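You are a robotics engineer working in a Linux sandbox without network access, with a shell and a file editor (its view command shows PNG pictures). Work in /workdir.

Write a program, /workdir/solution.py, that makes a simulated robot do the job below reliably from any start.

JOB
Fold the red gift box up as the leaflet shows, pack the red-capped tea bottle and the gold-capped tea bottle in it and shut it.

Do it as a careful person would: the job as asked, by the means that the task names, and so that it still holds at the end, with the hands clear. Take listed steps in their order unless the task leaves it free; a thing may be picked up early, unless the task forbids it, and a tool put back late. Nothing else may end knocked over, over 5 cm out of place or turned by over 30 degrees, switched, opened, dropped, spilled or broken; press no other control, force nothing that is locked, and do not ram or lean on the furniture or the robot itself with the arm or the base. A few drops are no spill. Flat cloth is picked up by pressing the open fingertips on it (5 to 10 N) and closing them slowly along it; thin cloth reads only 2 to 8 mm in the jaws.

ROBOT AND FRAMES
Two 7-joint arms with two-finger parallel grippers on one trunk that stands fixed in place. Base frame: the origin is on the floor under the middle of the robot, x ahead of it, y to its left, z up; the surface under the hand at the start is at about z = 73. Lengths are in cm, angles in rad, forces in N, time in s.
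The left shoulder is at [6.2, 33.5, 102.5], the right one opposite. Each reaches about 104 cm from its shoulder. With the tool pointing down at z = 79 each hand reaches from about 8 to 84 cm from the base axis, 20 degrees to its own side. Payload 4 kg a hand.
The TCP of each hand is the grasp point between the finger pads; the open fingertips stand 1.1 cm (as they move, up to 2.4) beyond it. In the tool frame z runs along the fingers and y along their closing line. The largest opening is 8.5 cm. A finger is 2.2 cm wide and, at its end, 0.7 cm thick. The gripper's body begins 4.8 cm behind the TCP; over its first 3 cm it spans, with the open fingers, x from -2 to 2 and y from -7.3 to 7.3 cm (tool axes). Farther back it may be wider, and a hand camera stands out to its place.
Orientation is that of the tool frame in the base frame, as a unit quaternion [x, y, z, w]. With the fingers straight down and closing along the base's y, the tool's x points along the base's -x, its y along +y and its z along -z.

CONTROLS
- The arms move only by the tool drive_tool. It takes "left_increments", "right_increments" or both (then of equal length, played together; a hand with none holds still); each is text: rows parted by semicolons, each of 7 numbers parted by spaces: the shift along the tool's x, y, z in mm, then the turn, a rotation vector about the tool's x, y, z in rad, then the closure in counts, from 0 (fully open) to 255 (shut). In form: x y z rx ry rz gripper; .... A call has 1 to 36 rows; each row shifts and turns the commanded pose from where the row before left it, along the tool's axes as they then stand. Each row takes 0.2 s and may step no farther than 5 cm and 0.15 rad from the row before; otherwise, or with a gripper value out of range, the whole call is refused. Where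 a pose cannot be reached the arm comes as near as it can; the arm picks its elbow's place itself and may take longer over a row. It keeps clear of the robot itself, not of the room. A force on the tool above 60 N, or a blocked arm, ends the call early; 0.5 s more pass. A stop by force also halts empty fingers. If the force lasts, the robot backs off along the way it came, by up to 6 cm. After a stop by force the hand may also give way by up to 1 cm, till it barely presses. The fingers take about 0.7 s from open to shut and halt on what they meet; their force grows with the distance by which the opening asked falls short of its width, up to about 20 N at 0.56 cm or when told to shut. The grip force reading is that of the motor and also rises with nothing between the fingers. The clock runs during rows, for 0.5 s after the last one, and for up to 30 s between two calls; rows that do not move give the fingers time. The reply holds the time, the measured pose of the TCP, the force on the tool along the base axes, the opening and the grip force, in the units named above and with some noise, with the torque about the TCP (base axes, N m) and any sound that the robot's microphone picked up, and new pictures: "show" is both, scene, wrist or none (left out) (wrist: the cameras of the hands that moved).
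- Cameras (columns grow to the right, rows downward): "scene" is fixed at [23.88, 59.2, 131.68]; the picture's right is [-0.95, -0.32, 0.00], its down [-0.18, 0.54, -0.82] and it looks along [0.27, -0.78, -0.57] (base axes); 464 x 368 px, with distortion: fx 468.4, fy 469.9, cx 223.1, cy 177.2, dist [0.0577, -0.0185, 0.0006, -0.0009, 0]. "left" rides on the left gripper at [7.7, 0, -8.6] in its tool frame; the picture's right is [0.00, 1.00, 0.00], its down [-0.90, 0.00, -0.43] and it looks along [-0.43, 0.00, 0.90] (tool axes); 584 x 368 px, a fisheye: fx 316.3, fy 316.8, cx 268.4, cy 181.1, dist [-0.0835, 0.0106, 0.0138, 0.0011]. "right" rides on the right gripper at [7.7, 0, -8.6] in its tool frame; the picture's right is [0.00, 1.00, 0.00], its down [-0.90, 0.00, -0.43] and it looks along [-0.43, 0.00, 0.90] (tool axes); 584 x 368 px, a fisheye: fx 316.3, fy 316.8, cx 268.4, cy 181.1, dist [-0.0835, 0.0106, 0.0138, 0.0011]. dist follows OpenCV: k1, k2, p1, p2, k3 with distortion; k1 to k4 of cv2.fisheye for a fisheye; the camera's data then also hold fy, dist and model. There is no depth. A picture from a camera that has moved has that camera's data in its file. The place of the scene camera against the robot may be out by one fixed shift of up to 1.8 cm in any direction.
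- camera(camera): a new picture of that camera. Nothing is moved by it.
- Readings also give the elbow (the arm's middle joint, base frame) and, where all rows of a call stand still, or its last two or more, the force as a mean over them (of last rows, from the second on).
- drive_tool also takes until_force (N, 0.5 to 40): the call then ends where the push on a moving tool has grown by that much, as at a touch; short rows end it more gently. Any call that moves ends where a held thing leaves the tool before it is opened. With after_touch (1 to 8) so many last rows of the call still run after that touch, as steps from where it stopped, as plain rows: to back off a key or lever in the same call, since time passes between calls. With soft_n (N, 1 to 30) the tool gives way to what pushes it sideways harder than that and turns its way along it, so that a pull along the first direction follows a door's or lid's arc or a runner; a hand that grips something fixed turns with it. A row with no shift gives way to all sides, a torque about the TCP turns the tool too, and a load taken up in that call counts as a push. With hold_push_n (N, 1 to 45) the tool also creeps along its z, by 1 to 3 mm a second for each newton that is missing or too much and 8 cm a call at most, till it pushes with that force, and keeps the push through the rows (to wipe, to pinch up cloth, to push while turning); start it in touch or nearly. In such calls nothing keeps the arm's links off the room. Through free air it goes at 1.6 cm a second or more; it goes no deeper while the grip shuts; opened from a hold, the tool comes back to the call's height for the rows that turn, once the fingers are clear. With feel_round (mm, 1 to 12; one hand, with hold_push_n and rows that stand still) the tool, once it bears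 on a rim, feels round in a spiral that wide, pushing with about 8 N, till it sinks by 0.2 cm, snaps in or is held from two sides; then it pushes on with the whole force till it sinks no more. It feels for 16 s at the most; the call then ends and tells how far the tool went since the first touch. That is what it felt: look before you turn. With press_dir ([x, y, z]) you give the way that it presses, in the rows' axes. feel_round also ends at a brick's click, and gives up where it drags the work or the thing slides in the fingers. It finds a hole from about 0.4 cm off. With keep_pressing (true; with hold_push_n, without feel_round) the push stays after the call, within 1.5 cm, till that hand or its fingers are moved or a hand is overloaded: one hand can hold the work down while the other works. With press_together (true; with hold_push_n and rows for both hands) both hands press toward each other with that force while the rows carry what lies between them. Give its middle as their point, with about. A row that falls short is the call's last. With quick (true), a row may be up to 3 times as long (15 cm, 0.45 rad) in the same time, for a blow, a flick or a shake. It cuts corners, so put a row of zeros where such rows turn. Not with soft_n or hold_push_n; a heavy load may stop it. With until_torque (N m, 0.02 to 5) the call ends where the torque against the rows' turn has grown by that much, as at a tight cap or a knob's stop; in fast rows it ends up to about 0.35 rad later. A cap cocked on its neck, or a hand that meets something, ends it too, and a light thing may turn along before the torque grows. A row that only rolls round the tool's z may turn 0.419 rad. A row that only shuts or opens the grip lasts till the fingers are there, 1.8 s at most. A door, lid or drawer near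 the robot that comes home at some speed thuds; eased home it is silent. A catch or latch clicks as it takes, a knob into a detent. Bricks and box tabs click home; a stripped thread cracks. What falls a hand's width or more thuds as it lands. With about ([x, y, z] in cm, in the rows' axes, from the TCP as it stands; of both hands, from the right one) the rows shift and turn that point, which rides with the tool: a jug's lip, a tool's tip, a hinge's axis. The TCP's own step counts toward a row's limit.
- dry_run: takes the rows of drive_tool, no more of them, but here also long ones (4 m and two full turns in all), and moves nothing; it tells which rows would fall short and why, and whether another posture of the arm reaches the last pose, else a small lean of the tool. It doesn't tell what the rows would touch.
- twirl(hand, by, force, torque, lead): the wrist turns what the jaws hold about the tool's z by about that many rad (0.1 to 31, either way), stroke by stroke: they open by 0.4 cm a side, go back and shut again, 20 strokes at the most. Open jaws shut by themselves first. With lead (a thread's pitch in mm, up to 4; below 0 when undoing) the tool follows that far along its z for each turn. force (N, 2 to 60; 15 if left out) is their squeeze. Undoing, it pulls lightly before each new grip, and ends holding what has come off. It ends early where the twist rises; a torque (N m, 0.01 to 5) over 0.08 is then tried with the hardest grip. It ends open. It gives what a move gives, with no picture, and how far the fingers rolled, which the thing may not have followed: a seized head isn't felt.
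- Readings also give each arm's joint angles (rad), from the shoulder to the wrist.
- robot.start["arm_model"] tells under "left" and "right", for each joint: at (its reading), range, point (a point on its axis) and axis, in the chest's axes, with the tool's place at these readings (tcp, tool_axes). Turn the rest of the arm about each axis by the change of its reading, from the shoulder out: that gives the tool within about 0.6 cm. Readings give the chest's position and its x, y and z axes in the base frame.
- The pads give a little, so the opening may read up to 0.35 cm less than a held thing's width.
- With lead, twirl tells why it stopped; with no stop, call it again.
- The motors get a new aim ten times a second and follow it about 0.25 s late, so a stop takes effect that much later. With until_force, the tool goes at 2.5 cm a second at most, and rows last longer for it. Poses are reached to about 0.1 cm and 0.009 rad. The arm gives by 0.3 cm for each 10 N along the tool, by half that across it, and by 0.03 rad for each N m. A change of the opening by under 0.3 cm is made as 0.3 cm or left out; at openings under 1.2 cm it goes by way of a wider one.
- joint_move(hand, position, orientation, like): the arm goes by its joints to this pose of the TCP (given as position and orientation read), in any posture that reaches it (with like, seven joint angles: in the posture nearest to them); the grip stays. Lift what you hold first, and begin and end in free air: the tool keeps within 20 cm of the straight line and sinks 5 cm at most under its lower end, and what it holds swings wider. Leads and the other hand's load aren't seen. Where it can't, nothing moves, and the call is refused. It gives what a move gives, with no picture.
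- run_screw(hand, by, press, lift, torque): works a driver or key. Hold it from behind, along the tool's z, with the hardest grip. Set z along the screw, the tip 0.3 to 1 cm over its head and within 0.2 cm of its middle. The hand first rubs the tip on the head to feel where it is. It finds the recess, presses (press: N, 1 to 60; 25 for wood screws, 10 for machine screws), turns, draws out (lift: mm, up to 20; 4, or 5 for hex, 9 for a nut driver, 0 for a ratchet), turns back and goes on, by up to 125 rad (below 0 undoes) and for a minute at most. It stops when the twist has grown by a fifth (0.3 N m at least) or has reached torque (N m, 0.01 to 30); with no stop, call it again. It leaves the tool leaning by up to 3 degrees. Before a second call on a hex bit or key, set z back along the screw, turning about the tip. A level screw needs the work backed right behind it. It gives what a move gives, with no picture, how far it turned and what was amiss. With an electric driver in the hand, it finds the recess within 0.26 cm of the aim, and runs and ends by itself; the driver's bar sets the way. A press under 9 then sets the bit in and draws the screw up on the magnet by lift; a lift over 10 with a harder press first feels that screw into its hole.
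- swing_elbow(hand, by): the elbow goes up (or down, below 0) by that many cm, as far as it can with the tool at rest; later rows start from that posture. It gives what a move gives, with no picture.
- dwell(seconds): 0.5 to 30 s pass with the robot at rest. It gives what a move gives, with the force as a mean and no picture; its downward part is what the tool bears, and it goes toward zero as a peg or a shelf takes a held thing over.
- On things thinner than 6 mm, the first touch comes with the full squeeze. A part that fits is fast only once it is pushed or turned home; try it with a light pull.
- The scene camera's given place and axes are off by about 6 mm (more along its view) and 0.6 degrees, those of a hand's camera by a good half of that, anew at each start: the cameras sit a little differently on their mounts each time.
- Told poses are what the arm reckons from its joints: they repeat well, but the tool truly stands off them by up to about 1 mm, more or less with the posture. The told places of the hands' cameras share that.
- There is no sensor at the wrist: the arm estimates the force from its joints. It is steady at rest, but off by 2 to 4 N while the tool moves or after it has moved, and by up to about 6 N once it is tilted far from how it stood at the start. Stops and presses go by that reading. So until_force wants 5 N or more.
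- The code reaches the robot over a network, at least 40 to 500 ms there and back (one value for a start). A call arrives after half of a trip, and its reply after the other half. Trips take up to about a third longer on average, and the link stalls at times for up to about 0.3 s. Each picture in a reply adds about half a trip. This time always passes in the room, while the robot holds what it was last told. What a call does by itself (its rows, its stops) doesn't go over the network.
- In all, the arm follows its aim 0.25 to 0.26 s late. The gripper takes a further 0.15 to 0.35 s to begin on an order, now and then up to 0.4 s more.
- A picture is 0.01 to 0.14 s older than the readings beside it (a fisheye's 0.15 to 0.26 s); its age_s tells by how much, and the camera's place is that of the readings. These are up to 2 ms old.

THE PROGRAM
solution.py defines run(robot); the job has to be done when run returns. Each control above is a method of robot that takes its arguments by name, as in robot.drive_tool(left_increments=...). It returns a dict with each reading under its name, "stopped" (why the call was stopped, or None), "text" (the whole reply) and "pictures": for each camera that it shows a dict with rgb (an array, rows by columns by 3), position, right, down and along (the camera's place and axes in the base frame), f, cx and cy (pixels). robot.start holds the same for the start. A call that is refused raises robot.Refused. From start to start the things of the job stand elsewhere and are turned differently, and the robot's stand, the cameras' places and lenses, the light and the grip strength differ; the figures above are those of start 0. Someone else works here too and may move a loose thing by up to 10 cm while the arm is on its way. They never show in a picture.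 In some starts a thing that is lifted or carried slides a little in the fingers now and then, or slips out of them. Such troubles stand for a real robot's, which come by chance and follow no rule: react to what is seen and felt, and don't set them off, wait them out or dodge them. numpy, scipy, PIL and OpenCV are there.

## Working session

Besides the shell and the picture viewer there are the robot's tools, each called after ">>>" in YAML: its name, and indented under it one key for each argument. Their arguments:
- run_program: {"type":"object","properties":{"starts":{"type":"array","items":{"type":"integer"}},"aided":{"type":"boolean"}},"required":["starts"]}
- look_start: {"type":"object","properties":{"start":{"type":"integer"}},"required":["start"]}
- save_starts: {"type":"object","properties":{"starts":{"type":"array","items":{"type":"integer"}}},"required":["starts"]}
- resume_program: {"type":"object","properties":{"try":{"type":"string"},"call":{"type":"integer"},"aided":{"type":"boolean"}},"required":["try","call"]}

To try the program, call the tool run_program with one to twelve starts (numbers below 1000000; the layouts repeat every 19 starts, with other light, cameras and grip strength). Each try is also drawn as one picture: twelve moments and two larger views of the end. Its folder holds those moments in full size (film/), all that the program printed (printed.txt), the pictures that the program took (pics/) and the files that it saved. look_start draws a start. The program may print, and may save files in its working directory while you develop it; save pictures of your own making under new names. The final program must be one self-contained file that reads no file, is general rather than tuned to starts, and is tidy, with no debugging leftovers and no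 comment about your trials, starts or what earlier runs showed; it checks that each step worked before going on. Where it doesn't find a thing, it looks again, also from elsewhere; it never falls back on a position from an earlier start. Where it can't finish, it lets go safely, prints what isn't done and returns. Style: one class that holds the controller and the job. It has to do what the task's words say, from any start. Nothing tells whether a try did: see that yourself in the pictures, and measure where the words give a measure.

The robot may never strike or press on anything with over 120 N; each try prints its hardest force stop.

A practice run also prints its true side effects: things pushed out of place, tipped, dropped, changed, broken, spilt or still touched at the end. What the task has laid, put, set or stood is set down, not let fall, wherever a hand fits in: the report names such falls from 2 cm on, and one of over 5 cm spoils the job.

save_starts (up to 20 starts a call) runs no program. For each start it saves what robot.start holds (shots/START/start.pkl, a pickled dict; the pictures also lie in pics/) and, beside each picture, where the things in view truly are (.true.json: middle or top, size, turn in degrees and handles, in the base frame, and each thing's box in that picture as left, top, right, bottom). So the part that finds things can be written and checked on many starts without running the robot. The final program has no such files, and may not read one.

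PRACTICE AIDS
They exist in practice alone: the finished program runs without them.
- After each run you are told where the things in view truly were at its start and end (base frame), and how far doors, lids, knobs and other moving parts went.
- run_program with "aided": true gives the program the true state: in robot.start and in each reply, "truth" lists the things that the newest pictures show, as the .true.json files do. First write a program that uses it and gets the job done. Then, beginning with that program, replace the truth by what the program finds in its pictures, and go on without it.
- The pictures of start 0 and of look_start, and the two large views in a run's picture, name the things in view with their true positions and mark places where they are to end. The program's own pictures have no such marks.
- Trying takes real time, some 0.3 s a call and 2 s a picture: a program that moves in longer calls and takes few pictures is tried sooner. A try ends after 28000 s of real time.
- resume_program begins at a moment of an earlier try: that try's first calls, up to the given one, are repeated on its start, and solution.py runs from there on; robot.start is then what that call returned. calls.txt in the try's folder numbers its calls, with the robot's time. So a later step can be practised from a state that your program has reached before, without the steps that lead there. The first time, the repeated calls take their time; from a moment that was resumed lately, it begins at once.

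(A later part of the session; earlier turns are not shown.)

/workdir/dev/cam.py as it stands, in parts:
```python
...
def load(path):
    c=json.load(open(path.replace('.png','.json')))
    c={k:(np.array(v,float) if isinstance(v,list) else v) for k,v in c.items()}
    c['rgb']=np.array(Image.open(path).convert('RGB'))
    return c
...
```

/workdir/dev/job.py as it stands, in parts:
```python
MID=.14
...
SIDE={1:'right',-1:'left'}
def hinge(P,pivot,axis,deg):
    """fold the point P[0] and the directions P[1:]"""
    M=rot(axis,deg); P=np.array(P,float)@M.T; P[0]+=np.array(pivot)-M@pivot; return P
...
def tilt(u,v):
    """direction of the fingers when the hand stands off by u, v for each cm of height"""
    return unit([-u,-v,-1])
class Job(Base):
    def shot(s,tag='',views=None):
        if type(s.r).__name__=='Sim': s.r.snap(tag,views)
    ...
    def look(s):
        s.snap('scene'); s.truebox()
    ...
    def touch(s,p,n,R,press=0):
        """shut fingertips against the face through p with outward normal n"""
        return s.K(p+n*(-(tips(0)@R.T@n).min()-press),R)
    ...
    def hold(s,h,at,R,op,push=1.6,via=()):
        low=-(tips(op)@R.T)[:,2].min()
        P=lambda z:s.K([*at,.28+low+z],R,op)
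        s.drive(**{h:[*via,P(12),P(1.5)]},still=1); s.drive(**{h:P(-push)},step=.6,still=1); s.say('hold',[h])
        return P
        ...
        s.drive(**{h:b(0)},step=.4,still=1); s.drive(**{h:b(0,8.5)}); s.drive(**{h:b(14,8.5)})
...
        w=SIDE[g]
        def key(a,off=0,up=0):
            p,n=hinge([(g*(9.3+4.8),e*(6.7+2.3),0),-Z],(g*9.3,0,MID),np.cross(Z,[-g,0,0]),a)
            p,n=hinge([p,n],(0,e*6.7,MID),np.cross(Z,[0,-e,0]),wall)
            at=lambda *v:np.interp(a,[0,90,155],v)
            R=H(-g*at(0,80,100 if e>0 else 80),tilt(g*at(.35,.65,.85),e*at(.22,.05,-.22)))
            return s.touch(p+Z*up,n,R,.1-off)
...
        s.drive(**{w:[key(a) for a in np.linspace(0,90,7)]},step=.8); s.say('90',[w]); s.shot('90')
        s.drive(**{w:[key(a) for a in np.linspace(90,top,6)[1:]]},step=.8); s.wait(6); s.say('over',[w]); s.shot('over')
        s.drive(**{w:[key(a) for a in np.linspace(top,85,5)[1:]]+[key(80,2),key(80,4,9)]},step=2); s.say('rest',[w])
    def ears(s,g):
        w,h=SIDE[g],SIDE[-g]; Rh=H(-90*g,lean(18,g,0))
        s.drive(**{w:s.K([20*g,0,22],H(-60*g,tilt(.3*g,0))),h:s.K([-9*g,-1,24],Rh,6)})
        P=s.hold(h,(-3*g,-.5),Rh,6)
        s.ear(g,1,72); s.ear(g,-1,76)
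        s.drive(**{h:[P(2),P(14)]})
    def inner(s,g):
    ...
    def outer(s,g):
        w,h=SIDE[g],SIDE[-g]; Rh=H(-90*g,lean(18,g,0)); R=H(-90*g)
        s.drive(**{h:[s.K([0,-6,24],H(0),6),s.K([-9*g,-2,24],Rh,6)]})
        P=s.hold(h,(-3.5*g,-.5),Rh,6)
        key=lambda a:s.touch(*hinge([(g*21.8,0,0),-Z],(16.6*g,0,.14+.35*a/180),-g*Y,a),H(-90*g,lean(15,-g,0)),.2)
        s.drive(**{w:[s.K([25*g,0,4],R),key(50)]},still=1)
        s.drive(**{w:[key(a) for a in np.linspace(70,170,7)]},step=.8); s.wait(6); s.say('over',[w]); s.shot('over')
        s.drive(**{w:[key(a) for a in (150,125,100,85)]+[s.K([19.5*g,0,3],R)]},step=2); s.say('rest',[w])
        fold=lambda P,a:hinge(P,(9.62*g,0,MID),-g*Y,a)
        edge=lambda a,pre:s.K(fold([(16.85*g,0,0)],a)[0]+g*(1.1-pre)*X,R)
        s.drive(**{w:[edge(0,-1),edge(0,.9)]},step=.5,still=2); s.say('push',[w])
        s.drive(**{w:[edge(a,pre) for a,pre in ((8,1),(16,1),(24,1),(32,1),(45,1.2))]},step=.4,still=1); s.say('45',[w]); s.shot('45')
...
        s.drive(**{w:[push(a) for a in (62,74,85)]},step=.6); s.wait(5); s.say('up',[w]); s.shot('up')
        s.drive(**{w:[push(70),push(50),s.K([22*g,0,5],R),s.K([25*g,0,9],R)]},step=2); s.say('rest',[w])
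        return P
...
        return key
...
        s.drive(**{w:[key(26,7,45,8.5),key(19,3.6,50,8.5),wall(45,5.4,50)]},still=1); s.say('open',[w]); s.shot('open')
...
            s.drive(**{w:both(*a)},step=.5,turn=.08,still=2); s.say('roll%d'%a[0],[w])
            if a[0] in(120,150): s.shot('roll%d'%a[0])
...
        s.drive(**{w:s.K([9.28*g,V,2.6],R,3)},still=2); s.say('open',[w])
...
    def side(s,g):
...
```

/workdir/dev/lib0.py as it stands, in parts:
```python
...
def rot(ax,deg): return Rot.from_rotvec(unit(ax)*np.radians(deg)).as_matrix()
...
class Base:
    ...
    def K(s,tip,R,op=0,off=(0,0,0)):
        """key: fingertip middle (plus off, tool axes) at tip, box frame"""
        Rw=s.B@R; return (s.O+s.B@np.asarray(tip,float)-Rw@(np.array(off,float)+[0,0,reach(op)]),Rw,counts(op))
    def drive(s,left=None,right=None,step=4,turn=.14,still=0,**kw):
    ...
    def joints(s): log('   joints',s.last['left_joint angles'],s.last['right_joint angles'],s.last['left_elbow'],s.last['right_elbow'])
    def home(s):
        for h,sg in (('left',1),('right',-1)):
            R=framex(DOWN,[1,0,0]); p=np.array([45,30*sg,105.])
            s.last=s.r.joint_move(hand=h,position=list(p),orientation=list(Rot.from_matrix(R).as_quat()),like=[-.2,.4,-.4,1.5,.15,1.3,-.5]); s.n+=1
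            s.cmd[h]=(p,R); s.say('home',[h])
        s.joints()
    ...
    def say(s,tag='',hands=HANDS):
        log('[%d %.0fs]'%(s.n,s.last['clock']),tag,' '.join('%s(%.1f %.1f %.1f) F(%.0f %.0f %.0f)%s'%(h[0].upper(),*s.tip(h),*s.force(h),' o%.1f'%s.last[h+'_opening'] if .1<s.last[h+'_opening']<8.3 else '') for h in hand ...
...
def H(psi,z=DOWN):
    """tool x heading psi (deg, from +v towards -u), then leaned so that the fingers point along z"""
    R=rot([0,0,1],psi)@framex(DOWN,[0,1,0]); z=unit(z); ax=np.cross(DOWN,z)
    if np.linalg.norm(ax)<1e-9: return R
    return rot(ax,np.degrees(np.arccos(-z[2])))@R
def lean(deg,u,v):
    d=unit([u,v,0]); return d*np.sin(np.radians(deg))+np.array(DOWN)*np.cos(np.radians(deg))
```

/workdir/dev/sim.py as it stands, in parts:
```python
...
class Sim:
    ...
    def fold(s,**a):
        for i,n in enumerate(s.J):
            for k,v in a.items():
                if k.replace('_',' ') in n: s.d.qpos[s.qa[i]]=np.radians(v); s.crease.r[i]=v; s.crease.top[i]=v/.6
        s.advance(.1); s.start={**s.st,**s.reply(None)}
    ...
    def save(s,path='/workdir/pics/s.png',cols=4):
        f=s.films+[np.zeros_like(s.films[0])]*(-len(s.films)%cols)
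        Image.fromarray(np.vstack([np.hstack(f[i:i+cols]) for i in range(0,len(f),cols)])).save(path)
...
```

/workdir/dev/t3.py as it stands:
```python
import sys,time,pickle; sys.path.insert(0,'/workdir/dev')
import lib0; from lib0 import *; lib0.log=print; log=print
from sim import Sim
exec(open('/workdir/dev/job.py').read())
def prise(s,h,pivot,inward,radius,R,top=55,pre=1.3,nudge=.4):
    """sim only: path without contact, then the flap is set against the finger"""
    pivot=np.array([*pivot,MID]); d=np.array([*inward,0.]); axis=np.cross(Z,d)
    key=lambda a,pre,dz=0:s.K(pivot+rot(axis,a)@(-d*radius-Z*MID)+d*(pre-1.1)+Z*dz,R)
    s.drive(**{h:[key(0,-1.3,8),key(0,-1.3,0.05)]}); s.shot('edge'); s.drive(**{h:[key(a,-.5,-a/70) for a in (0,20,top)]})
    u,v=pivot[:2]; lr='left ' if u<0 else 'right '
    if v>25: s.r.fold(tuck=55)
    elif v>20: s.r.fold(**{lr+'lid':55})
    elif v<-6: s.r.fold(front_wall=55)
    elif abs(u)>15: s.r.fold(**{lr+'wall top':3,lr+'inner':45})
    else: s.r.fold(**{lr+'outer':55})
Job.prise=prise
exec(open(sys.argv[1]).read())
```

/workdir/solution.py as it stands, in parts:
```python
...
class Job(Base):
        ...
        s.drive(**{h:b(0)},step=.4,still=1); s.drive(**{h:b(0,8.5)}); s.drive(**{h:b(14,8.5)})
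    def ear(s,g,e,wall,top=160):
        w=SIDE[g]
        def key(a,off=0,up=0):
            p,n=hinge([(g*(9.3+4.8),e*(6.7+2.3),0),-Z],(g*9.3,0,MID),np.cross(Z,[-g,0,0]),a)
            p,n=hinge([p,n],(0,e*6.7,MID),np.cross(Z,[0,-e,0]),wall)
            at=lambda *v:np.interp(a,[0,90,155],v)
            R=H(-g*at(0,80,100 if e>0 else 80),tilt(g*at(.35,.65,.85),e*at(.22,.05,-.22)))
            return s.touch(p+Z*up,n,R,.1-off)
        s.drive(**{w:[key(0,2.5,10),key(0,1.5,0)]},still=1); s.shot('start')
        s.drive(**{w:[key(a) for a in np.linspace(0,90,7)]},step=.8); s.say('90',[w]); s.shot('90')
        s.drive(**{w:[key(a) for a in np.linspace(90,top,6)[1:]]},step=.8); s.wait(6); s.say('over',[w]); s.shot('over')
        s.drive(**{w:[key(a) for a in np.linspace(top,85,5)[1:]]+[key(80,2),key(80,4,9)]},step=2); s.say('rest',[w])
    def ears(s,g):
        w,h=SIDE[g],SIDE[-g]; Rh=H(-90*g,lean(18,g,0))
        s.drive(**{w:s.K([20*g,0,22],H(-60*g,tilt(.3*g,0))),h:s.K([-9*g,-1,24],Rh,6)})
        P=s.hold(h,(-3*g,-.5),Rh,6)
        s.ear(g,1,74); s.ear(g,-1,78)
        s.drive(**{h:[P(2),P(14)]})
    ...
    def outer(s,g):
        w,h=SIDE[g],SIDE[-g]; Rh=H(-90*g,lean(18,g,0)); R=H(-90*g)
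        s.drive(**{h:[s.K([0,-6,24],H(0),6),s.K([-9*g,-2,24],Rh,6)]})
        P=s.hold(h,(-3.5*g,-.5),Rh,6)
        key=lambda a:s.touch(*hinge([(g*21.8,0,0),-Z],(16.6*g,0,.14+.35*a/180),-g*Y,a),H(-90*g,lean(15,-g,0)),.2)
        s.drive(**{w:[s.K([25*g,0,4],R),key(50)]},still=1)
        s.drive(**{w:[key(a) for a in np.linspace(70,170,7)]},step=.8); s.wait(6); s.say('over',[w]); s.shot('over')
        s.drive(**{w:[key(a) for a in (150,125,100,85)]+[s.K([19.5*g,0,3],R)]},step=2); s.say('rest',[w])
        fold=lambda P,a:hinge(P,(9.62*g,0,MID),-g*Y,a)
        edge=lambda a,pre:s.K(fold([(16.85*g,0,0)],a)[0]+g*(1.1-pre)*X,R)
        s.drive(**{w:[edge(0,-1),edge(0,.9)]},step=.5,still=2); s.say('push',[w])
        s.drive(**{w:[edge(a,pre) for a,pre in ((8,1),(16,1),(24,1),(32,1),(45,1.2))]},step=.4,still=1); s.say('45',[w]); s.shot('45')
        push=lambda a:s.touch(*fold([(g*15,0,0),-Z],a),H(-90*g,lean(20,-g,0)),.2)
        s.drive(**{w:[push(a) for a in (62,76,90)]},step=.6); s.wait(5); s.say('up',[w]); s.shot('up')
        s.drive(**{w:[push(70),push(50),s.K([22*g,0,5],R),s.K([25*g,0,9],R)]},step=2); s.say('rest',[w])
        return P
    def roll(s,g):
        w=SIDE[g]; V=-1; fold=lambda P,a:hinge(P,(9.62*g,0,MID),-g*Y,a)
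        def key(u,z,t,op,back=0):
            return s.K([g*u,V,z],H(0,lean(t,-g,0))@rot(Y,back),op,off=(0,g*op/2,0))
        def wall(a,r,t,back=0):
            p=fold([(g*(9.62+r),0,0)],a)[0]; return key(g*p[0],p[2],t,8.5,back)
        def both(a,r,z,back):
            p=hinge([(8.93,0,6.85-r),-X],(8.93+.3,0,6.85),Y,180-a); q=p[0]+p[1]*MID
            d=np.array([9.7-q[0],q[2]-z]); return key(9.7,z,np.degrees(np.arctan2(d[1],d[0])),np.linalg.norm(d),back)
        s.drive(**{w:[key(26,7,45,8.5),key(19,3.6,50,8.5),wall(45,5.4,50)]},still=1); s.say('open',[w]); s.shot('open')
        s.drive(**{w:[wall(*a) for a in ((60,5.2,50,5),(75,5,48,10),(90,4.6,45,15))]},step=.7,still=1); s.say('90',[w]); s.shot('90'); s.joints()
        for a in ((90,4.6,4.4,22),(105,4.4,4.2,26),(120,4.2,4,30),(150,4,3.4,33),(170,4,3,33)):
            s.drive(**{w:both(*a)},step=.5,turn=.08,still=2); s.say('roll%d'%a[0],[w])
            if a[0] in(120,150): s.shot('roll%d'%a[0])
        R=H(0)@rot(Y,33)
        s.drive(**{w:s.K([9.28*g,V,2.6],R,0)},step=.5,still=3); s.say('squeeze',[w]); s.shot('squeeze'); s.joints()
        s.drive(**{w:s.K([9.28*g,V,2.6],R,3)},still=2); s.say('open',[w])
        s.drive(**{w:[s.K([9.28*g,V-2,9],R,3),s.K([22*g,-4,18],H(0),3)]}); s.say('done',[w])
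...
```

View /workdir/pics/a.png

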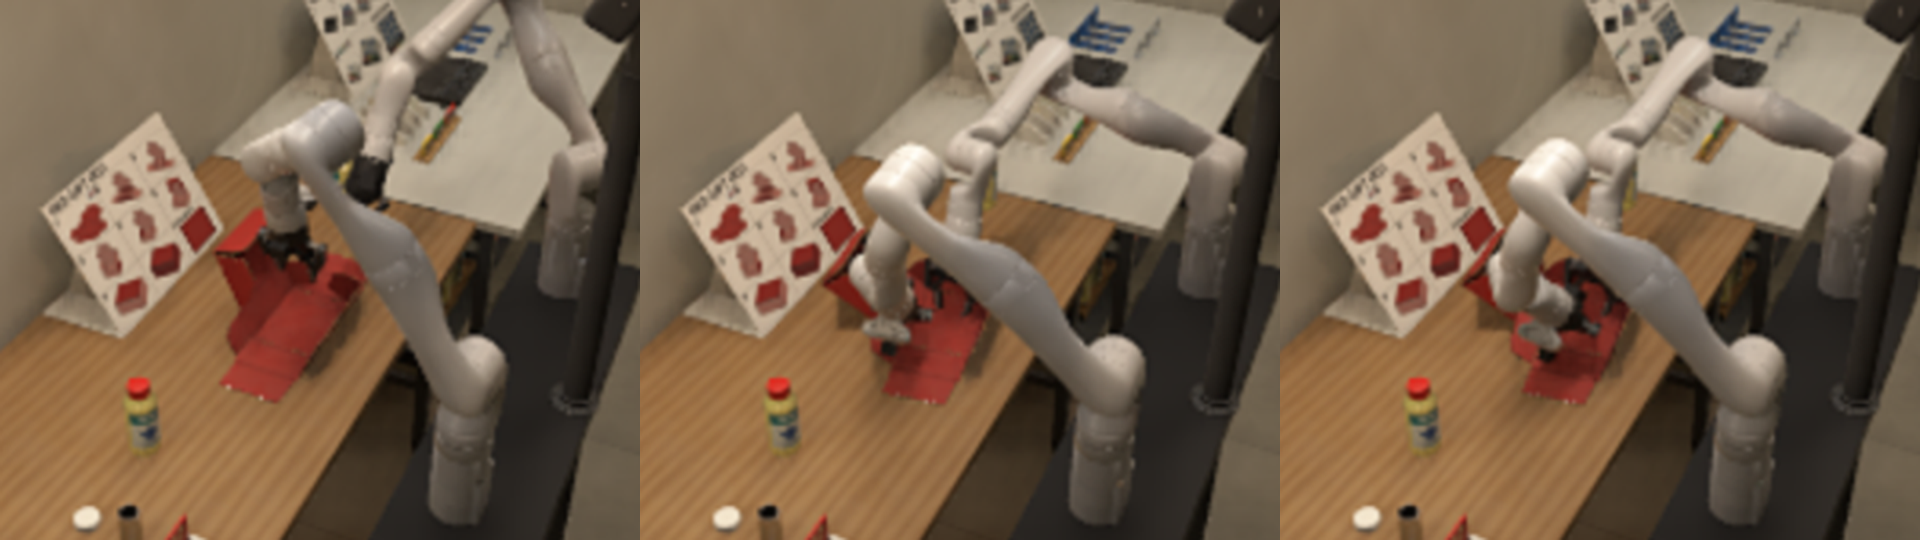

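```bash
cd /workdir; python3 - <<'E'
import json
for t in json.load(open('shots/5/pics/000_scene.true.json'))['things']:
    if any(k in t['name'] for k in ('lid','inner')) or t['name']=='red gift box': print(t)
E
cat > /tmp/p.py <<'E'
import re
s=open('/workdir/dev/job.py').read()
s=s.replace("s.drive(**{w:[key(0,2.5,10),key(0,1.5,0)]},still=1); s.shot('start')","s.drive(**{w:[key(0,5,10),key(0,4,0),key(0,2,0)]},still=1); s.shot('start')")
s=s.replace("def ear(s,g,e,wall,top=160):","def ear(s,g,e,wall,top=153):")
s=s.replace("s.ear(g,1,74); s.ear(g,-1,78)","s.ear(g,1,72); s.ear(g,-1,76)")
i=s.index("    def roll(s,g):")
s=s[:i]+'''    def brace(s,g):
        """pull front and back wall upright by the ears of side g"""
        h=SIDE[g]; R=H(-90*g,lean(15,-g,0))
        def key(a,dz):
            v,z=hinge([(0,6.7+5.85,MID+4.7)],(0,6.7,MID),X,a)[0][1:]
            return s.K([10.1*g,0,z+dz],R,2*(v-.72))
        s.drive(**{h:[s.K([18*g,-2,20],R,8.3),s.K([15*g,0,10],R,8.3),key(70,1.5)]},still=1); s.shot('above')
        s.drive(**{h:key(70,-.4)},step=.5,still=1); s.say('ears',[h])
        s.drive(**{h:[key(a,-.6) for a in np.linspace(73,91,7)]},step=.5,still=2); s.say('brace',[h]); s.shot('brace')
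        return key
    def roll(s,g,back=30):
        w=SIDE[g]; V=-1.2; fold=lambda P,a:hinge(P,(9.62*g,0,MID),-g*Y,a)
        def key(u,z,t,op,b=0):
            return s.K([g*u,V,z],H(0,lean(t,-g,0))@rot(Y,b*back),op,off=(0,g*op/2,0))
        def wall(a,r,t,b=0):
            p=fold([(g*(9.62+r),0,0)],a)[0]; return key(g*p[0],p[2],t,8.5,b)
        def both(a,r,z,b):
            top=np.interp(a,[135,180],[0,75]); ridge=hinge([(9.62,0,7.54)],(9.62,0,6.85),-Y,top)[0]
            p=hinge([ridge-Z*r,-X],ridge,Y,180-a); q=p[0]+p[1]*MID
            d=np.array([9.72-q[0],q[2]-z]); return key(9.72,z,np.degrees(np.arctan2(d[1],d[0])),np.linalg.norm(d),b)
        s.drive(**{w:[key(26,7,45,8.5),key(19,3.6,50,8.5),wall(45,5.4,50)]},still=1); s.say('open',[w]); s.shot('open')
        s.drive(**{w:[wall(*a) for a in ((60,5.2,50,.15),(75,5,48,.3),(89,4.6,45,.5))]},step=.7,still=1); s.say('90',[w]); s.shot('90'); s.joints()
        for a in ((90,4.8,4.6,.7),(105,4.8,4.3,.8),(120,4.6,4,.9),(135,4.4,3.8,1),(150,4.2,3.6,1),(170,4,3.2,1)):
            s.drive(**{w:both(*a)},step=.5,turn=.08,still=2); s.say('roll%d'%a[0],[w])
            if a[0] in(120,150): s.shot('roll%d'%a[0])
        R=H(0)@rot(Y,back)
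        s.drive(**{w:s.K([9.28*g,V,2.9],R,0)},step=.5,still=3); s.say('squeeze',[w]); s.shot('squeeze'); s.joints()
        s.drive(**{w:s.K([9.28*g,V,2.3],R,0)},step=.3,still=3); s.say('pull',[w])
        s.drive(**{w:s.K([9.28*g,V,2.6],R,3)},still=2); s.say('open',[w])
        s.drive(**{w:[s.K([9.28*g,V-3,9],R,3),s.K([22*g,-4,18],H(0),3)]}); s.say('done',[w])
    def side(s,g):
        s.inner(g); P=s.outer(g); s.drive(**{SIDE[-g]:[P(2),P(14)]}); s.brace(-g); s.roll(g)
'''
s=s.replace("""        push=lambda a:s.touch(*fold([(g*15,0,0),-Z],a),H(-90*g,lean(20,-g,0)),.2)
        s.drive(**{w:[push(a) for a in (62,76,90)]},step=.6)""","""        push=lambda a:s.touch(*fold([(g*15,0,0),-Z],a),H(-90*g,lean(np.interp(a,[50,85],[5,25]),-g,0)),.1)
        s.drive(**{w:[push(a) for a in (62,74,85)]},step=.6)""")
open('/workdir/dev/job.py','w').write(s)
t=open('/workdir/dev/t3.py').read()
t=t.replace("s.r.fold(**{lr+'wall top':21,lr+'inner':21})","s.r.fold(**{lr+'wall top':3,lr+'inner':45})")
open('/workdir/dev/t3.py','w').write(t)
E
python3 /tmp/p.py
cat > /tmp/a.py <<'E'
r=Sim(5,box=(50,0,-90),bottles=[(60,43),(60,-43)])
r.views=[(0,15,(0,0,9),44),(-70,25,(0,0,9),40)]
r.fold(front_wall=72,back_wall=68,tuck=101,wing=93); r.fold(ear=86); r.fold(right_inner=91); r.fold(right_outer=42)
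j=Job(r); j.home(); j.look()
j.drive(left=j.K([-20,-3,24],H(90),8.3),right=j.K([26,0,12],H(-60)))
j.brace(-1); j.roll(1); r.save()
E
python3 dev/t3.py /tmp/a.py
```

```text
{'name': 'red gift box', 'centre': [44.6, -0.3, 73.1], 'size': [19.2, 13.4, 0.3], 'yaw': -62.0, 'tilt': 0, 'foot_top_z': [73.0, 73.3], 'box': [210, 192, 244, 221]}
{'name': 'red gift box right inner wall', 'centre': [54.2, -18.2, 73.1], 'handles': [[55.4, -20.4, 73.1]], 'moves': 'turns', 'axis': [-0.88, -0.47, 0.0], 'pivot': [52.7, -15.3, 73.1], 'now': 0.0, 'shut_open': [90.0, 0.0], 'box': [210, 174, 237, 183]}
{'name': 'red gift box left lid wing', 'centre': [57.0, 18.9, 73.1], 'handles': [[57.1, 21.8, 73.1]], 'moves': 'turns', 'axis': [0.88, 0.47, 0.0], 'pivot': [58.0, 16.5, 73.1], 'now': 0.0, 'shut_open': [90.0, 0.0], 'box': [166, 220, 195, 231]}
{'name': 'red gift box lid', 'centre': [62.2, 9.1, 73.1], 'moves': 'turns', 'axis': [0.47, -0.88, 0.0], 'pivot': [56.4, 6.0, 73.1], 'now': -0.0, 'shut_open': [90.0, 0.0], 'box': [164, 195, 196, 221]}
[1 1s] home L(45.0 30.0 30.9) F(0 0 0) | @50.0,-0.0,-90 Lbear=86 Lfear=86 Lwing=93 Rbear=86 Rfear=86 Rin=91 Rout=42 Rwing=93 bwall=68 fwall=72 tuck=101
[2 1s] home R(45.0 -30.0 30.9) F(0 0 0) | 
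   joints [-0.3, 0.24, -0.48, 1.6, 0.11, 1.33, -0.19] [-0.3, 0.24, -0.48, 1.6, 0.11, 1.33, -0.19] [15, 37, 143] [15, -37, 143]
[6 8s] ears L(-10.1 -0.0 7.1) F(-1 -1 8) o7.2 | 
   ! touch: L_plug>left lid wing 1
[7 10s] brace L(-10.1 -0.0 5.7) F(-1 -1 11) o2.2 | Lbear=89 Lfear=89 Rfear=88 bwall=89 fwall=92
   ! touch: L_plug>left lid wing 1
[8 14s] open R(10.8 -1.2 7.1) F(0 0 -0) | Lbear=90 Lfear=90 Rout=45 lid=0.6
   ! touch: L_plug>left lid wing 4, L_plug>tuck flap 3
[9 16s] 90 R(7.0 -1.2 7.8) F(5 -1 -1) | @50.0,1.4,-91 t2 Lbear=107 Lfear=109 Lout=1.5 Lwing=97 Rbear=87 Rin=67 Rout=66 Rtop=-3.7 Rwing=96 bwall=88 fwall=91 lid=-0.7
   joints [0.13, 0.71, -0.27, 1.77, -0.13, 0.59, -1.8] [-0.51, 1.04, -0.94, 2.17, -0.05, -0.15, -0.02] [33, 30, 135] [37, -51, 124]
   ! touch: La_coup>left lid wing 4
[10 18s] roll90 R(7.3 -1.2 6.2) F(-1 1 -2) o6.6 | @50.0,2.9,-92 t3 Lbear=114 Lfear=125 Lout=3.1 Lwing=114 Rin=93 Rout=47 Rtop=0.3 bwall=82 fwall=86 lid=-0.2
   ! touch: La_coup>left lid wing 1
[11 19s] roll105 R(7.4 -1.3 5.6) F(-0 2 -2) o6.6 | @50.0,2.8,-93 t2 Lfear=124 Lout=2.2 Lwing=111 Rin=99 Rout=49 Rtop=1.0 Rwing=95 fwall=85
   ! touch: La_coup>left lid wing 1
[12 21s] roll120 R(7.8 -1.3 5.0) F(-0 2 -1) o6.6 | @49.9,2.7,-93 t2 Lfear=123 Lout=1.6 Lwing=109 Rin=105 Rtop=1.5 bwall=81
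   ! touch: La_coup>left lid wing 1, Rb_link>right inner wall 1
[13 22s] roll135 R(8.2 -1.4 4.6) F(-1 3 -1) o6.6 | @49.8,2.7,-94 t1 Lwing=107 Rin=110 Rout=47 Rtop=2.0 fwall=83
   ! touch: La_coup>left lid wing 0, Rb_link>right inner wall 10
[14 24s] roll150 R(8.5 -1.4 4.2) F(-0 3 -1) o6.5 | @49.8,2.5,-93 t1 Lbear=112 Lfear=117 Lout=0.7 Lwing=103 Rbear=90 Rin=112 Rout=49 Rtop=2.5 fwall=80
   ! touch: La_coup>left lid wing 0, Rb_link>right inner wall 19
[15 25s] roll170 R(9.0 -1.5 4.1) F(0 3 8) o6.4 | @49.6,2.2,-92 Lbear=111 Lfear=112 Lout=0.0 Lwing=98 Rwing=94 bwall=78
   ! touch: Rb_link>right inner wall 31, La_coup>left lid wing 0
[16 26s] squeeze R(9.4 -1.5 3.9) F(2 2 15) o6.4 | Rout=46 Rtop=2.9
   joints [0.13, 0.71, -0.27, 1.77, -0.13, 0.59, -1.8] [0.86, 0.69, 0.17, 2.18, -1.12, -0.26, 0.41] [33, 30, 135] [24, -13, 135]
   ! touch: La_coup>left lid wing 1, Rb_link>right inner wall 27
[17 28s] pull R(9.5 -1.5 3.5) F(8 2 18) o6.5 | @49.5,2.4,-92 Lbear=114 Lfear=113 Lwing=101 Rbear=88 Rfear=84 Rin=114 Rout=42 fwall=81
   ! touch: La_coup>left lid wing 1, Rb_link>right inner wall 25
[18 29s] open R(9.5 -1.5 3.4) F(6 3 10) o6.4 | @49.5,2.6,-91 Lbear=117 Lwing=104 Rout=41 bwall=77
   ! touch: Rb_link>right inner wall 25
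[19 31s] done R(22.0 -4.0 18.0) F(0 0 0) o3.0 | @49.5,2.2,-90 Lbear=88 Lfear=89 Lwing=98 Rbear=89 Rfear=81 Rin=86 Rout=39 Rtop=-0.3 bwall=60 fwall=71
```

View /workdir/pics/s.png

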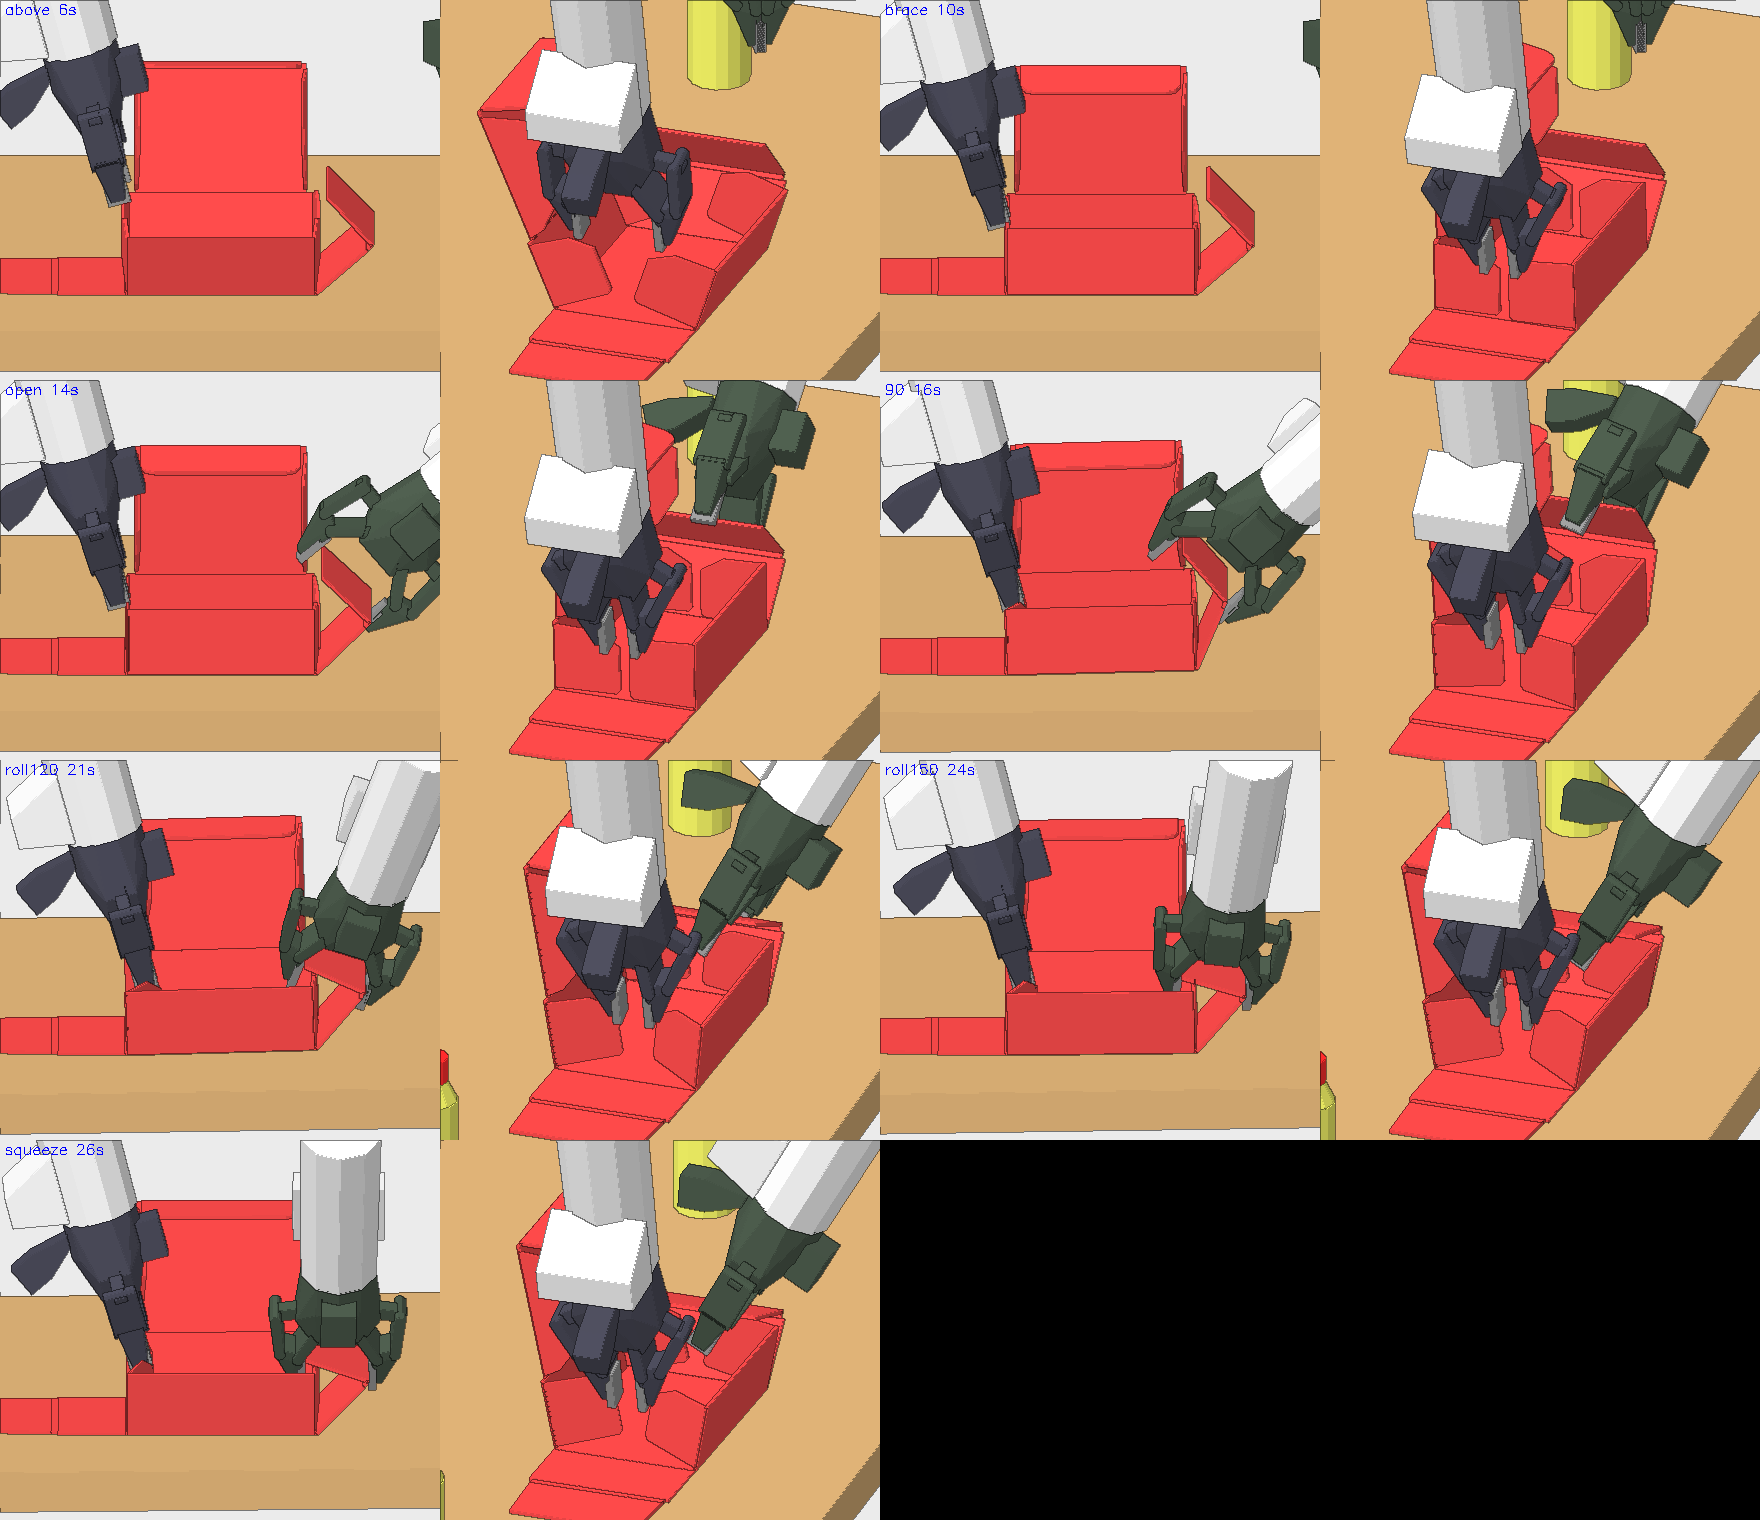

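```bash
cd /workdir; cat > /tmp/p.py <<'E'
s=open('/workdir/dev/job.py').read()
i=s.index("    def brace(s,g):")
s=s[:i]+'''    def roll(s,g,V=-1.8):
        w=SIDE[g]
        def key(a1,a2,a3,r,t,press=.1):
            P=hinge([(g*(17.02+r),V,0),-Z],(17.02*g,0,MID),-g*Y,a3)
            P=hinge(hinge(P,(16.33*g,0,MID),-g*Y,a2),(9.62*g,0,MID),-g*Y,a1)
            return s.touch(*P,H(-90*g,tilt(g*t,-.25)),press)
        s.drive(**{w:[key(45,0,91,4.8,.35,-6),key(45,0,91,4.8,.35,-1.5)]},still=1); s.shot('above')
        for a in ((55,0,95,4.8,.3),(70,0,100,4.8,.25),(78,0,112,4.7,.15),(83,0,125,4.5,0),(87,5,135,4.3,-.1),(89,30,125,4,-.2),(90,60,110,3.6,-.25),(90,85,97,3.3,-.28,.5)):
            s.drive(**{w:key(*a)},step=.5,turn=.08,still=1); s.say('roll%d'%sum(a[:3]),[w]); s.shot('%d'%sum(a[:3]))
    def side(s,g):
        s.inner(g); P=s.outer(g); s.roll(g)
'''
open('/workdir/dev/job.py','w').write(s)
E
python3 /tmp/p.py
cat > /tmp/a.py <<'E'
r=Sim(5,box=(50,0,-90),bottles=[(60,43),(60,-43)])
r.views=[(15,25,(3,0,8),36)]
r.fold(front_wall=72,back_wall=68,tuck=101,wing=93); r.fold(ear=86); r.fold(right_inner=88); r.fold(right_outer=42)
j=Job(r); j.home(); j.look()
Rh=H(90,tilt(-.4,-.1))
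j.drive(left=j.K([-10,-3,24],Rh,3),right=j.K([26,0,16],H(-90)))
j.hold('left',(-4.5,-1.2),Rh,3); j.roll(1); r.save(cols=5)
E
python3 dev/t3.py /tmp/a.py
```

```text
[1 1s] home L(45.0 30.0 30.9) F(0 0 0) | @50.0,-0.0,-90 Lbear=86 Lfear=86 Lwing=93 Rbear=86 Rfear=86 Rin=88 Rout=42 Rwing=93 bwall=68 fwall=72 tuck=101
[2 1s] home R(45.0 -30.0 30.9) F(0 0 0) | 
   joints [-0.3, 0.24, -0.48, 1.6, 0.11, 1.33, -0.19] [-0.3, 0.24, -0.48, 1.6, 0.11, 1.33, -0.19] [15, 37, 143] [15, -37, 143]
[6 8s] hold L(-4.6 -1.2 0.8) F(2 2 43) o3.1 | @50.0,0.0,-90 bwall=67
[8 12s] roll150 R(9.9 -1.8 9.0) F(0 -0 0) | Rin=99 Rout=46 Rtop=1.8
[9 14s] roll170 R(7.5 -1.8 8.3) F(1 -0 3) | Rbear=95 Rfear=88 Rin=106 Rout=55 Rtop=2.9
[10 16s] roll190 R(6.5 -1.8 7.8) F(-0 -0 18) | Rbear=114 Rfear=105 Rout=63 Rtop=3.3 bwall=69 fwall=74
[11 17s] roll208 R(6.0 -1.8 7.2) F(-8 0 32) | @50.0,-0.0,-90 Rbear=131 Rfear=119 Rin=107 Rout=69 bwall=75 fwall=79
   ! touch: La_coup>left lid wing 1, Lb_coup>front wall 3
[12 19s] roll227 R(6.0 -1.9 6.9) F(-11 1 53) | @50.0,-0.1,-90 Rbear=143 Rfear=125 Rin=109 Rout=71 Rtop=3.9 bwall=82 fwall=83 lid=-3.9
   ! touch: La_coup>left lid wing 3, Lb_coup>front wall 7
   ! the force on the tool passed its limit
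[13 19s] roll244 R(6.0 -1.9 7.1) F(2 0 8) | Rbear=136 Rfear=120 Rout=69 bwall=79 fwall=82 lid=-0.3
   ! touch: La_coup>left lid wing 2, Lb_coup>front wall 4
   ! the force on the tool passed its limit
[14 21s] roll260 R(6.2 -1.9 7.2) F(1 0 7) | Rbear=130 Rfear=113 Rin=110 Rout=65
   ! touch: Lb_coup>front wall 4, La_coup>left lid wing 1
   ! the force on the tool passed its limit
[15 22s] roll272 R(6.8 -1.9 7.3) F(1 0 6) | Rbear=120 Rfear=101 Rin=112 Rout=57 bwall=78
```

View /workdir/pics/s.png

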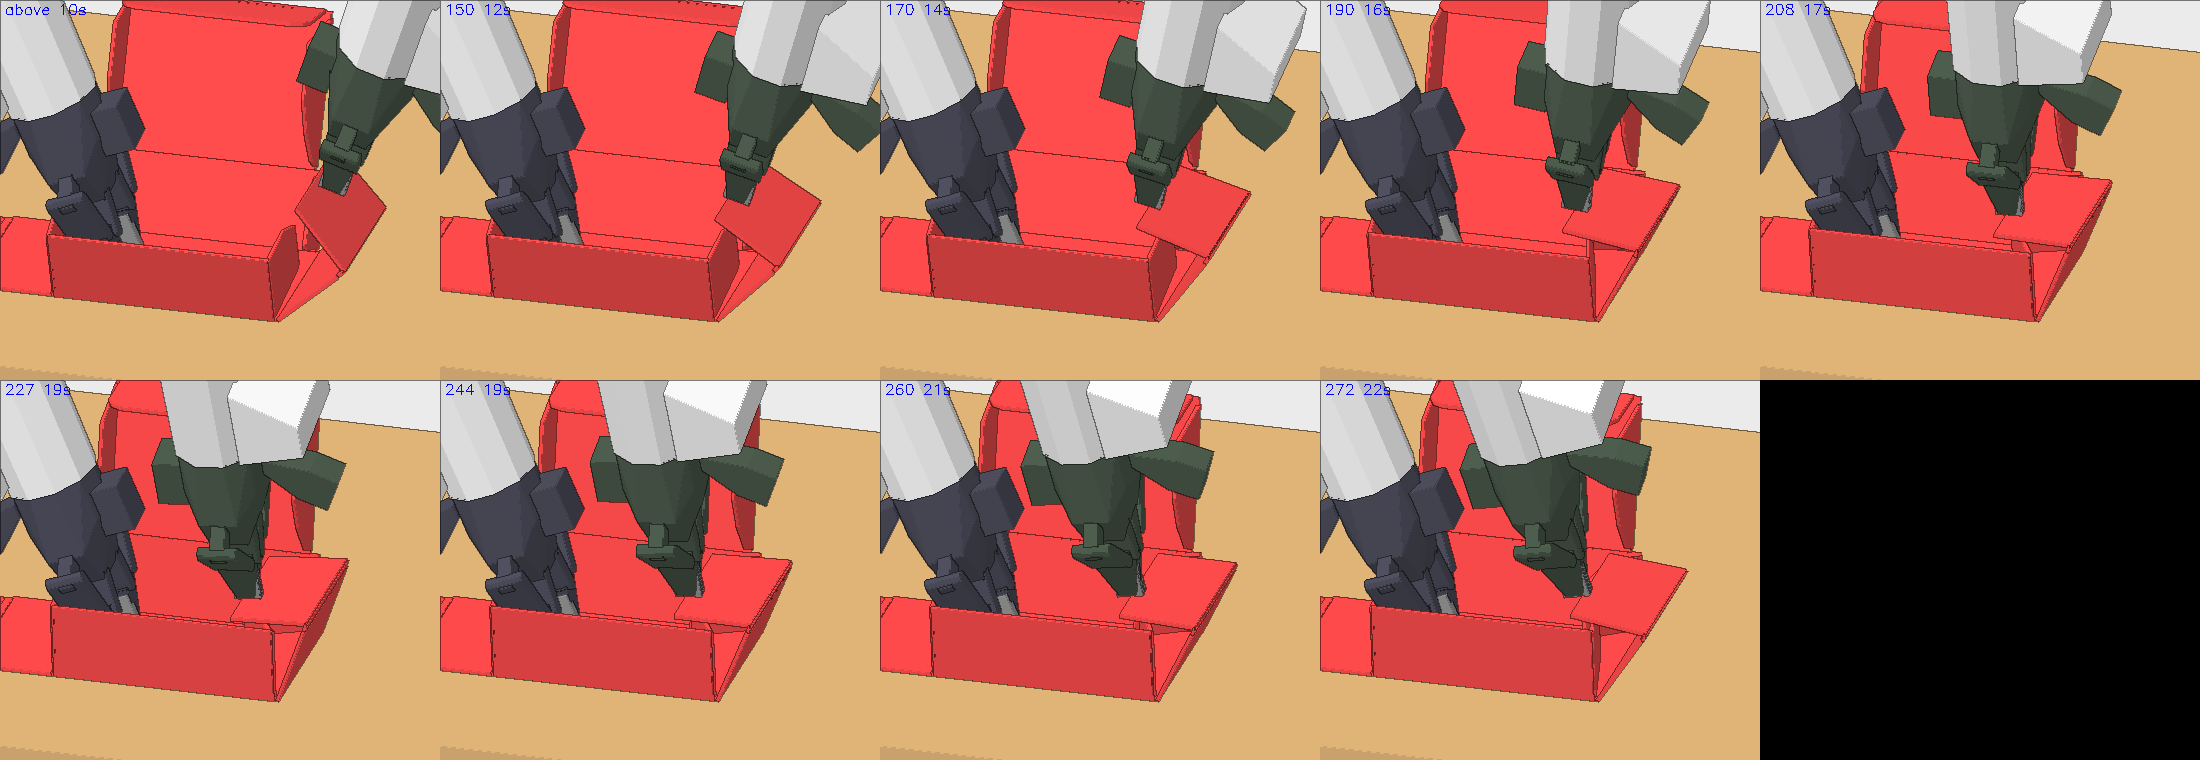

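```bash
cd /workdir; cat > /tmp/p.py <<'E'
s=open('/workdir/dev/job.py').read()
i=s.index("    def roll(s,g,V=-1.8):")
s=s[:i]+'''    def brace(s,g,push=1.3):
        """pull front and back wall upright by the ears of side g"""
        h=SIDE[g]; R=H(-90*g,lean(78,-g,0)); off=(-1.1,0,-2)
        def key(a,dz):
            v,z=hinge([(0,6.7+5.85,MID+4.7)],(0,6.7,MID),X,a)[0][1:]
            return s.K([9.5*g,0,z+dz],R,2*(v-.72),off)
        s.drive(**{h:[s.K([18*g,-2,20],H(-90*g,lean(40,-g,0)),8.3),s.K([14*g,0,12],R,8.3,off),key(70,1.5)]},still=1); s.shot('above')
        s.drive(**{h:key(70,-.4)},step=.5,still=1); s.say('ears',[h])
        s.drive(**{h:[key(a,-.5) for a in np.linspace(73,91,7)]+[key(91,-push)]},step=.5,still=2); s.say('brace',[h]); s.shot('brace'); s.joints()
        return key
    def roll(s,g,back=30):
        w=SIDE[g]; V=-1.2; fold=lambda P,a:hinge(P,(9.62*g,0,MID),-g*Y,a)
        def key(u,z,t,op,b=0):
            return s.K([g*u,V,z],rot(X,b*back)@H(0,lean(t,-g,0)),op,off=(0,g*op/2,0))
        def wall(a,r,t,b=0):
            p=fold([(g*(9.62+r),0,0)],a)[0]; return key(g*p[0],p[2],t,8.5,b)
        def both(a,r,z,b):
            top=np.interp(a,[135,180],[0,75]); ridge=hinge([(9.62,0,7.54)],(9.62,0,6.85),-Y,top)[0]
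            p=hinge([ridge-Z*r,-X],ridge,Y,180-a); q=p[0]+p[1]*MID
            d=np.array([9.72-q[0],(q[2]-z)/np.cos(np.radians(b*back))]); return key(9.72,z,np.degrees(np.arctan2(d[1],d[0])),np.linalg.norm(d),b)
        s.drive(**{w:[key(26,7,45,8.5),key(19,3.6,50,8.5),wall(45,5.4,50)]},still=1); s.say('open',[w]); s.shot('open')
        s.drive(**{w:[wall(*a) for a in ((60,5.2,50,.15),(75,5,48,.3),(89,4.6,45,.5))]},step=.7,still=1); s.say('90',[w]); s.shot('90'); s.joints()
        for a in ((90,4.8,4.6,.7),(105,4.8,4.3,.8),(120,4.6,4,.9),(135,4.4,3.8,1),(150,4.2,3.6,1),(170,4,3.2,1)):
            s.drive(**{w:both(*a)},step=.5,turn=.08,still=2); s.say('roll%d'%a[0],[w])
            if a[0] in(120,150): s.shot('roll%d'%a[0])
        R=rot(X,back)@H(0)
        s.drive(**{w:s.K([9.28*g,V,2.9],R,0)},step=.5,still=3); s.say('squeeze',[w]); s.shot('squeeze'); s.joints()
        s.drive(**{w:s.K([9.28*g,V,2.3],R,0)},step=.3,still=3); s.say('pull',[w])
        s.drive(**{w:s.K([9.28*g,V,2.6],R,3)},still=2); s.say('open',[w])
        s.drive(**{w:[s.K([9.28*g,V-3,9],R,3),s.K([22*g,-4,18],H(0),3)]}); s.say('done',[w])
    def side(s,g):
        s.inner(g); P=s.outer(g); s.drive(**{SIDE[-g]:[P(2),P(14)]}); s.brace(-g); s.roll(g)
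'''
open('/workdir/dev/job.py','w').write(s)
E
python3 /tmp/p.py
cat > /tmp/a.py <<'E'
r=Sim(5,box=(50,0,-90),bottles=[(60,43),(60,-43)])
r.views=[(10,20,(0,0,9),44)]
r.fold(front_wall=72,back_wall=68,tuck=101,wing=93); r.fold(ear=86); r.fold(right_inner=88); r.fold(right_outer=42)
j=Job(r); j.home(); j.look()
j.drive(left=j.K([-20,-3,24],H(90),8.3),right=j.K([26,0,12],H(-60)))
j.brace(-1); j.roll(1); r.save()
E
python3 dev/t3.py /tmp/a.py
```

```text
[1 1s] home L(45.0 30.0 30.9) F(0 0 0) | @50.0,-0.0,-90 Lbear=86 Lfear=86 Lwing=93 Rbear=86 Rfear=86 Rin=88 Rout=42 Rwing=93 bwall=68 fwall=72 tuck=101
[2 1s] home R(45.0 -30.0 30.9) F(0 0 0) | 
   joints [-0.3, 0.24, -0.48, 1.6, 0.11, 1.33, -0.19] [-0.3, 0.24, -0.48, 1.6, 0.11, 1.33, -0.19] [15, 37, 143] [15, -37, 143]
   ! the force on the tool passed its limit
[6 8s] ears L(-7.8 -0.0 8.1) F(0 0 4) o7.1 | @50.0,0.0,-90 Lbear=96 Lfear=94 bwall=70 fwall=73
   ! the force on the tool passed its limit
[7 10s] brace L(-7.7 -0.0 8.0) F(1 0 6) o6.4 | bwall=73 fwall=76
   joints [-0.6, 1.4, -0.68, 1.74, -0.88, 0.82, -0.44] [0.01, 0.53, -0.22, 1.76, 0.14, 0.86, -1.33] [40, 57, 110] [27, -33, 139]
[8 13s] open R(10.8 -1.2 7.1) F(0 -0 -0) | Lbear=95 Lfear=92 Rout=45
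   ! touch: Lb_link>left front ear 1
[9 16s] 90 R(6.9 -2.0 7.6) F(1 -0 -1) | @50.1,2.3,-92 t4 Lfear=97 Lout=3.5 Rout=52 Rwing=95 bwall=72
   joints [-0.6, 1.4, -0.68, 1.74, -0.88, 0.82, -0.44] [-0.53, 1.06, -0.96, 2.12, 0.05, -0.02, 0.08] [40, 57, 110] [37, -52, 124]
   ! touch: Lb_link>left front ear 2, La_link>left back ear 1
[10 17s] roll90 R(7.4 -1.8 6.3) F(-1 2 -1) o6.9 | @49.8,2.5,-91 t5 Lbear=98 Lfear=99 Lout=4.7 Rbear=88 Rin=110 Rout=44 Rtop=2.6 bwall=70 fwall=75
   ! touch: Lb_link>left front ear 0
[11 19s] roll105 R(7.4 -1.7 5.7) F(-2 2 1) o6.7 | @49.8,1.8,-91 t2 Lbear=86 Lfear=92 Lout=2.4 Rbear=109 Rfear=103 Rin=111 Rout=55 Rtop=1.5 bwall=72
[12 20s] roll120 R(7.8 -1.7 5.1) F(-2 2 1) o6.7 | @49.8,1.1,-91 t1 Lbear=76 Lout=0.8 Rbear=122 Rfear=115 Rout=62 bwall=75 fwall=78
[13 22s] roll135 R(8.2 -1.7 4.8) F(-1 2 3) o6.7 | @49.8,0.7,-91 t1 Lbear=72 Lfear=91 Lout=0.2 Rbear=128 Rfear=119 Rin=110 Rout=64 Rtop=2.8 bwall=78 fwall=80
[14 23s] roll150 R(8.5 -1.6 4.4) F(-0 1 3) o6.6 | @49.5,0.8,-90 t1 Lbear=77 Rbear=126 Rfear=117 Rout=63 Rtop=3.2 Rwing=94
   ! touch: Rb_link>right inner wall 2
[15 24s] roll170 R(9.0 -1.5 4.0) F(1 2 4) o6.5 | @49.2,1.0,-88 t1 Lbear=80 Rbear=119 Rfear=109 Rout=59 bwall=76
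   ! touch: Rb_link>right inner wall 19
[16 26s] squeeze R(9.3 -1.5 3.8) F(1 1 11) o6.6 | @49.3,0.8,-89 Lfear=90 Rbear=121 Rfear=111 Rin=111 bwall=78
   joints [-0.6, 1.4, -0.68, 1.74, -0.88, 0.82, -0.44] [0.89, 0.69, 0.22, 2.18, -1.07, -0.24, 0.35] [40, 57, 110] [23, -12, 135]
   ! touch: Rb_link>right inner wall 24
[17 27s] pull R(9.4 -1.6 3.5) F(4 1 19) o6.7 | @49.3,0.9,-89 Lbear=81 Rfear=110 Rin=112 Rout=58 bwall=79 fwall=82 lid=-0.5
   ! touch: Rb_link>right inner wall 24
[18 29s] open R(9.3 -1.6 3.5) F(3 0 12) o6.7 | Lwing=94 lid=-1.0
   ! touch: Rb_link>right inner wall 24
[19 30s] done R(22.0 -4.0 18.6) F(-0 -0 -0) o6.5 | @42.9,-14.2,-77 t37 Lbear=82 Lfear=89 Lin=1.2 Lout=2.5 Ltop=1.3 Lwing=98 Rbear=92 Rfear=92 Rin=102 Rout=48 Rtop=1.7 bwall=65 fwall=76
```

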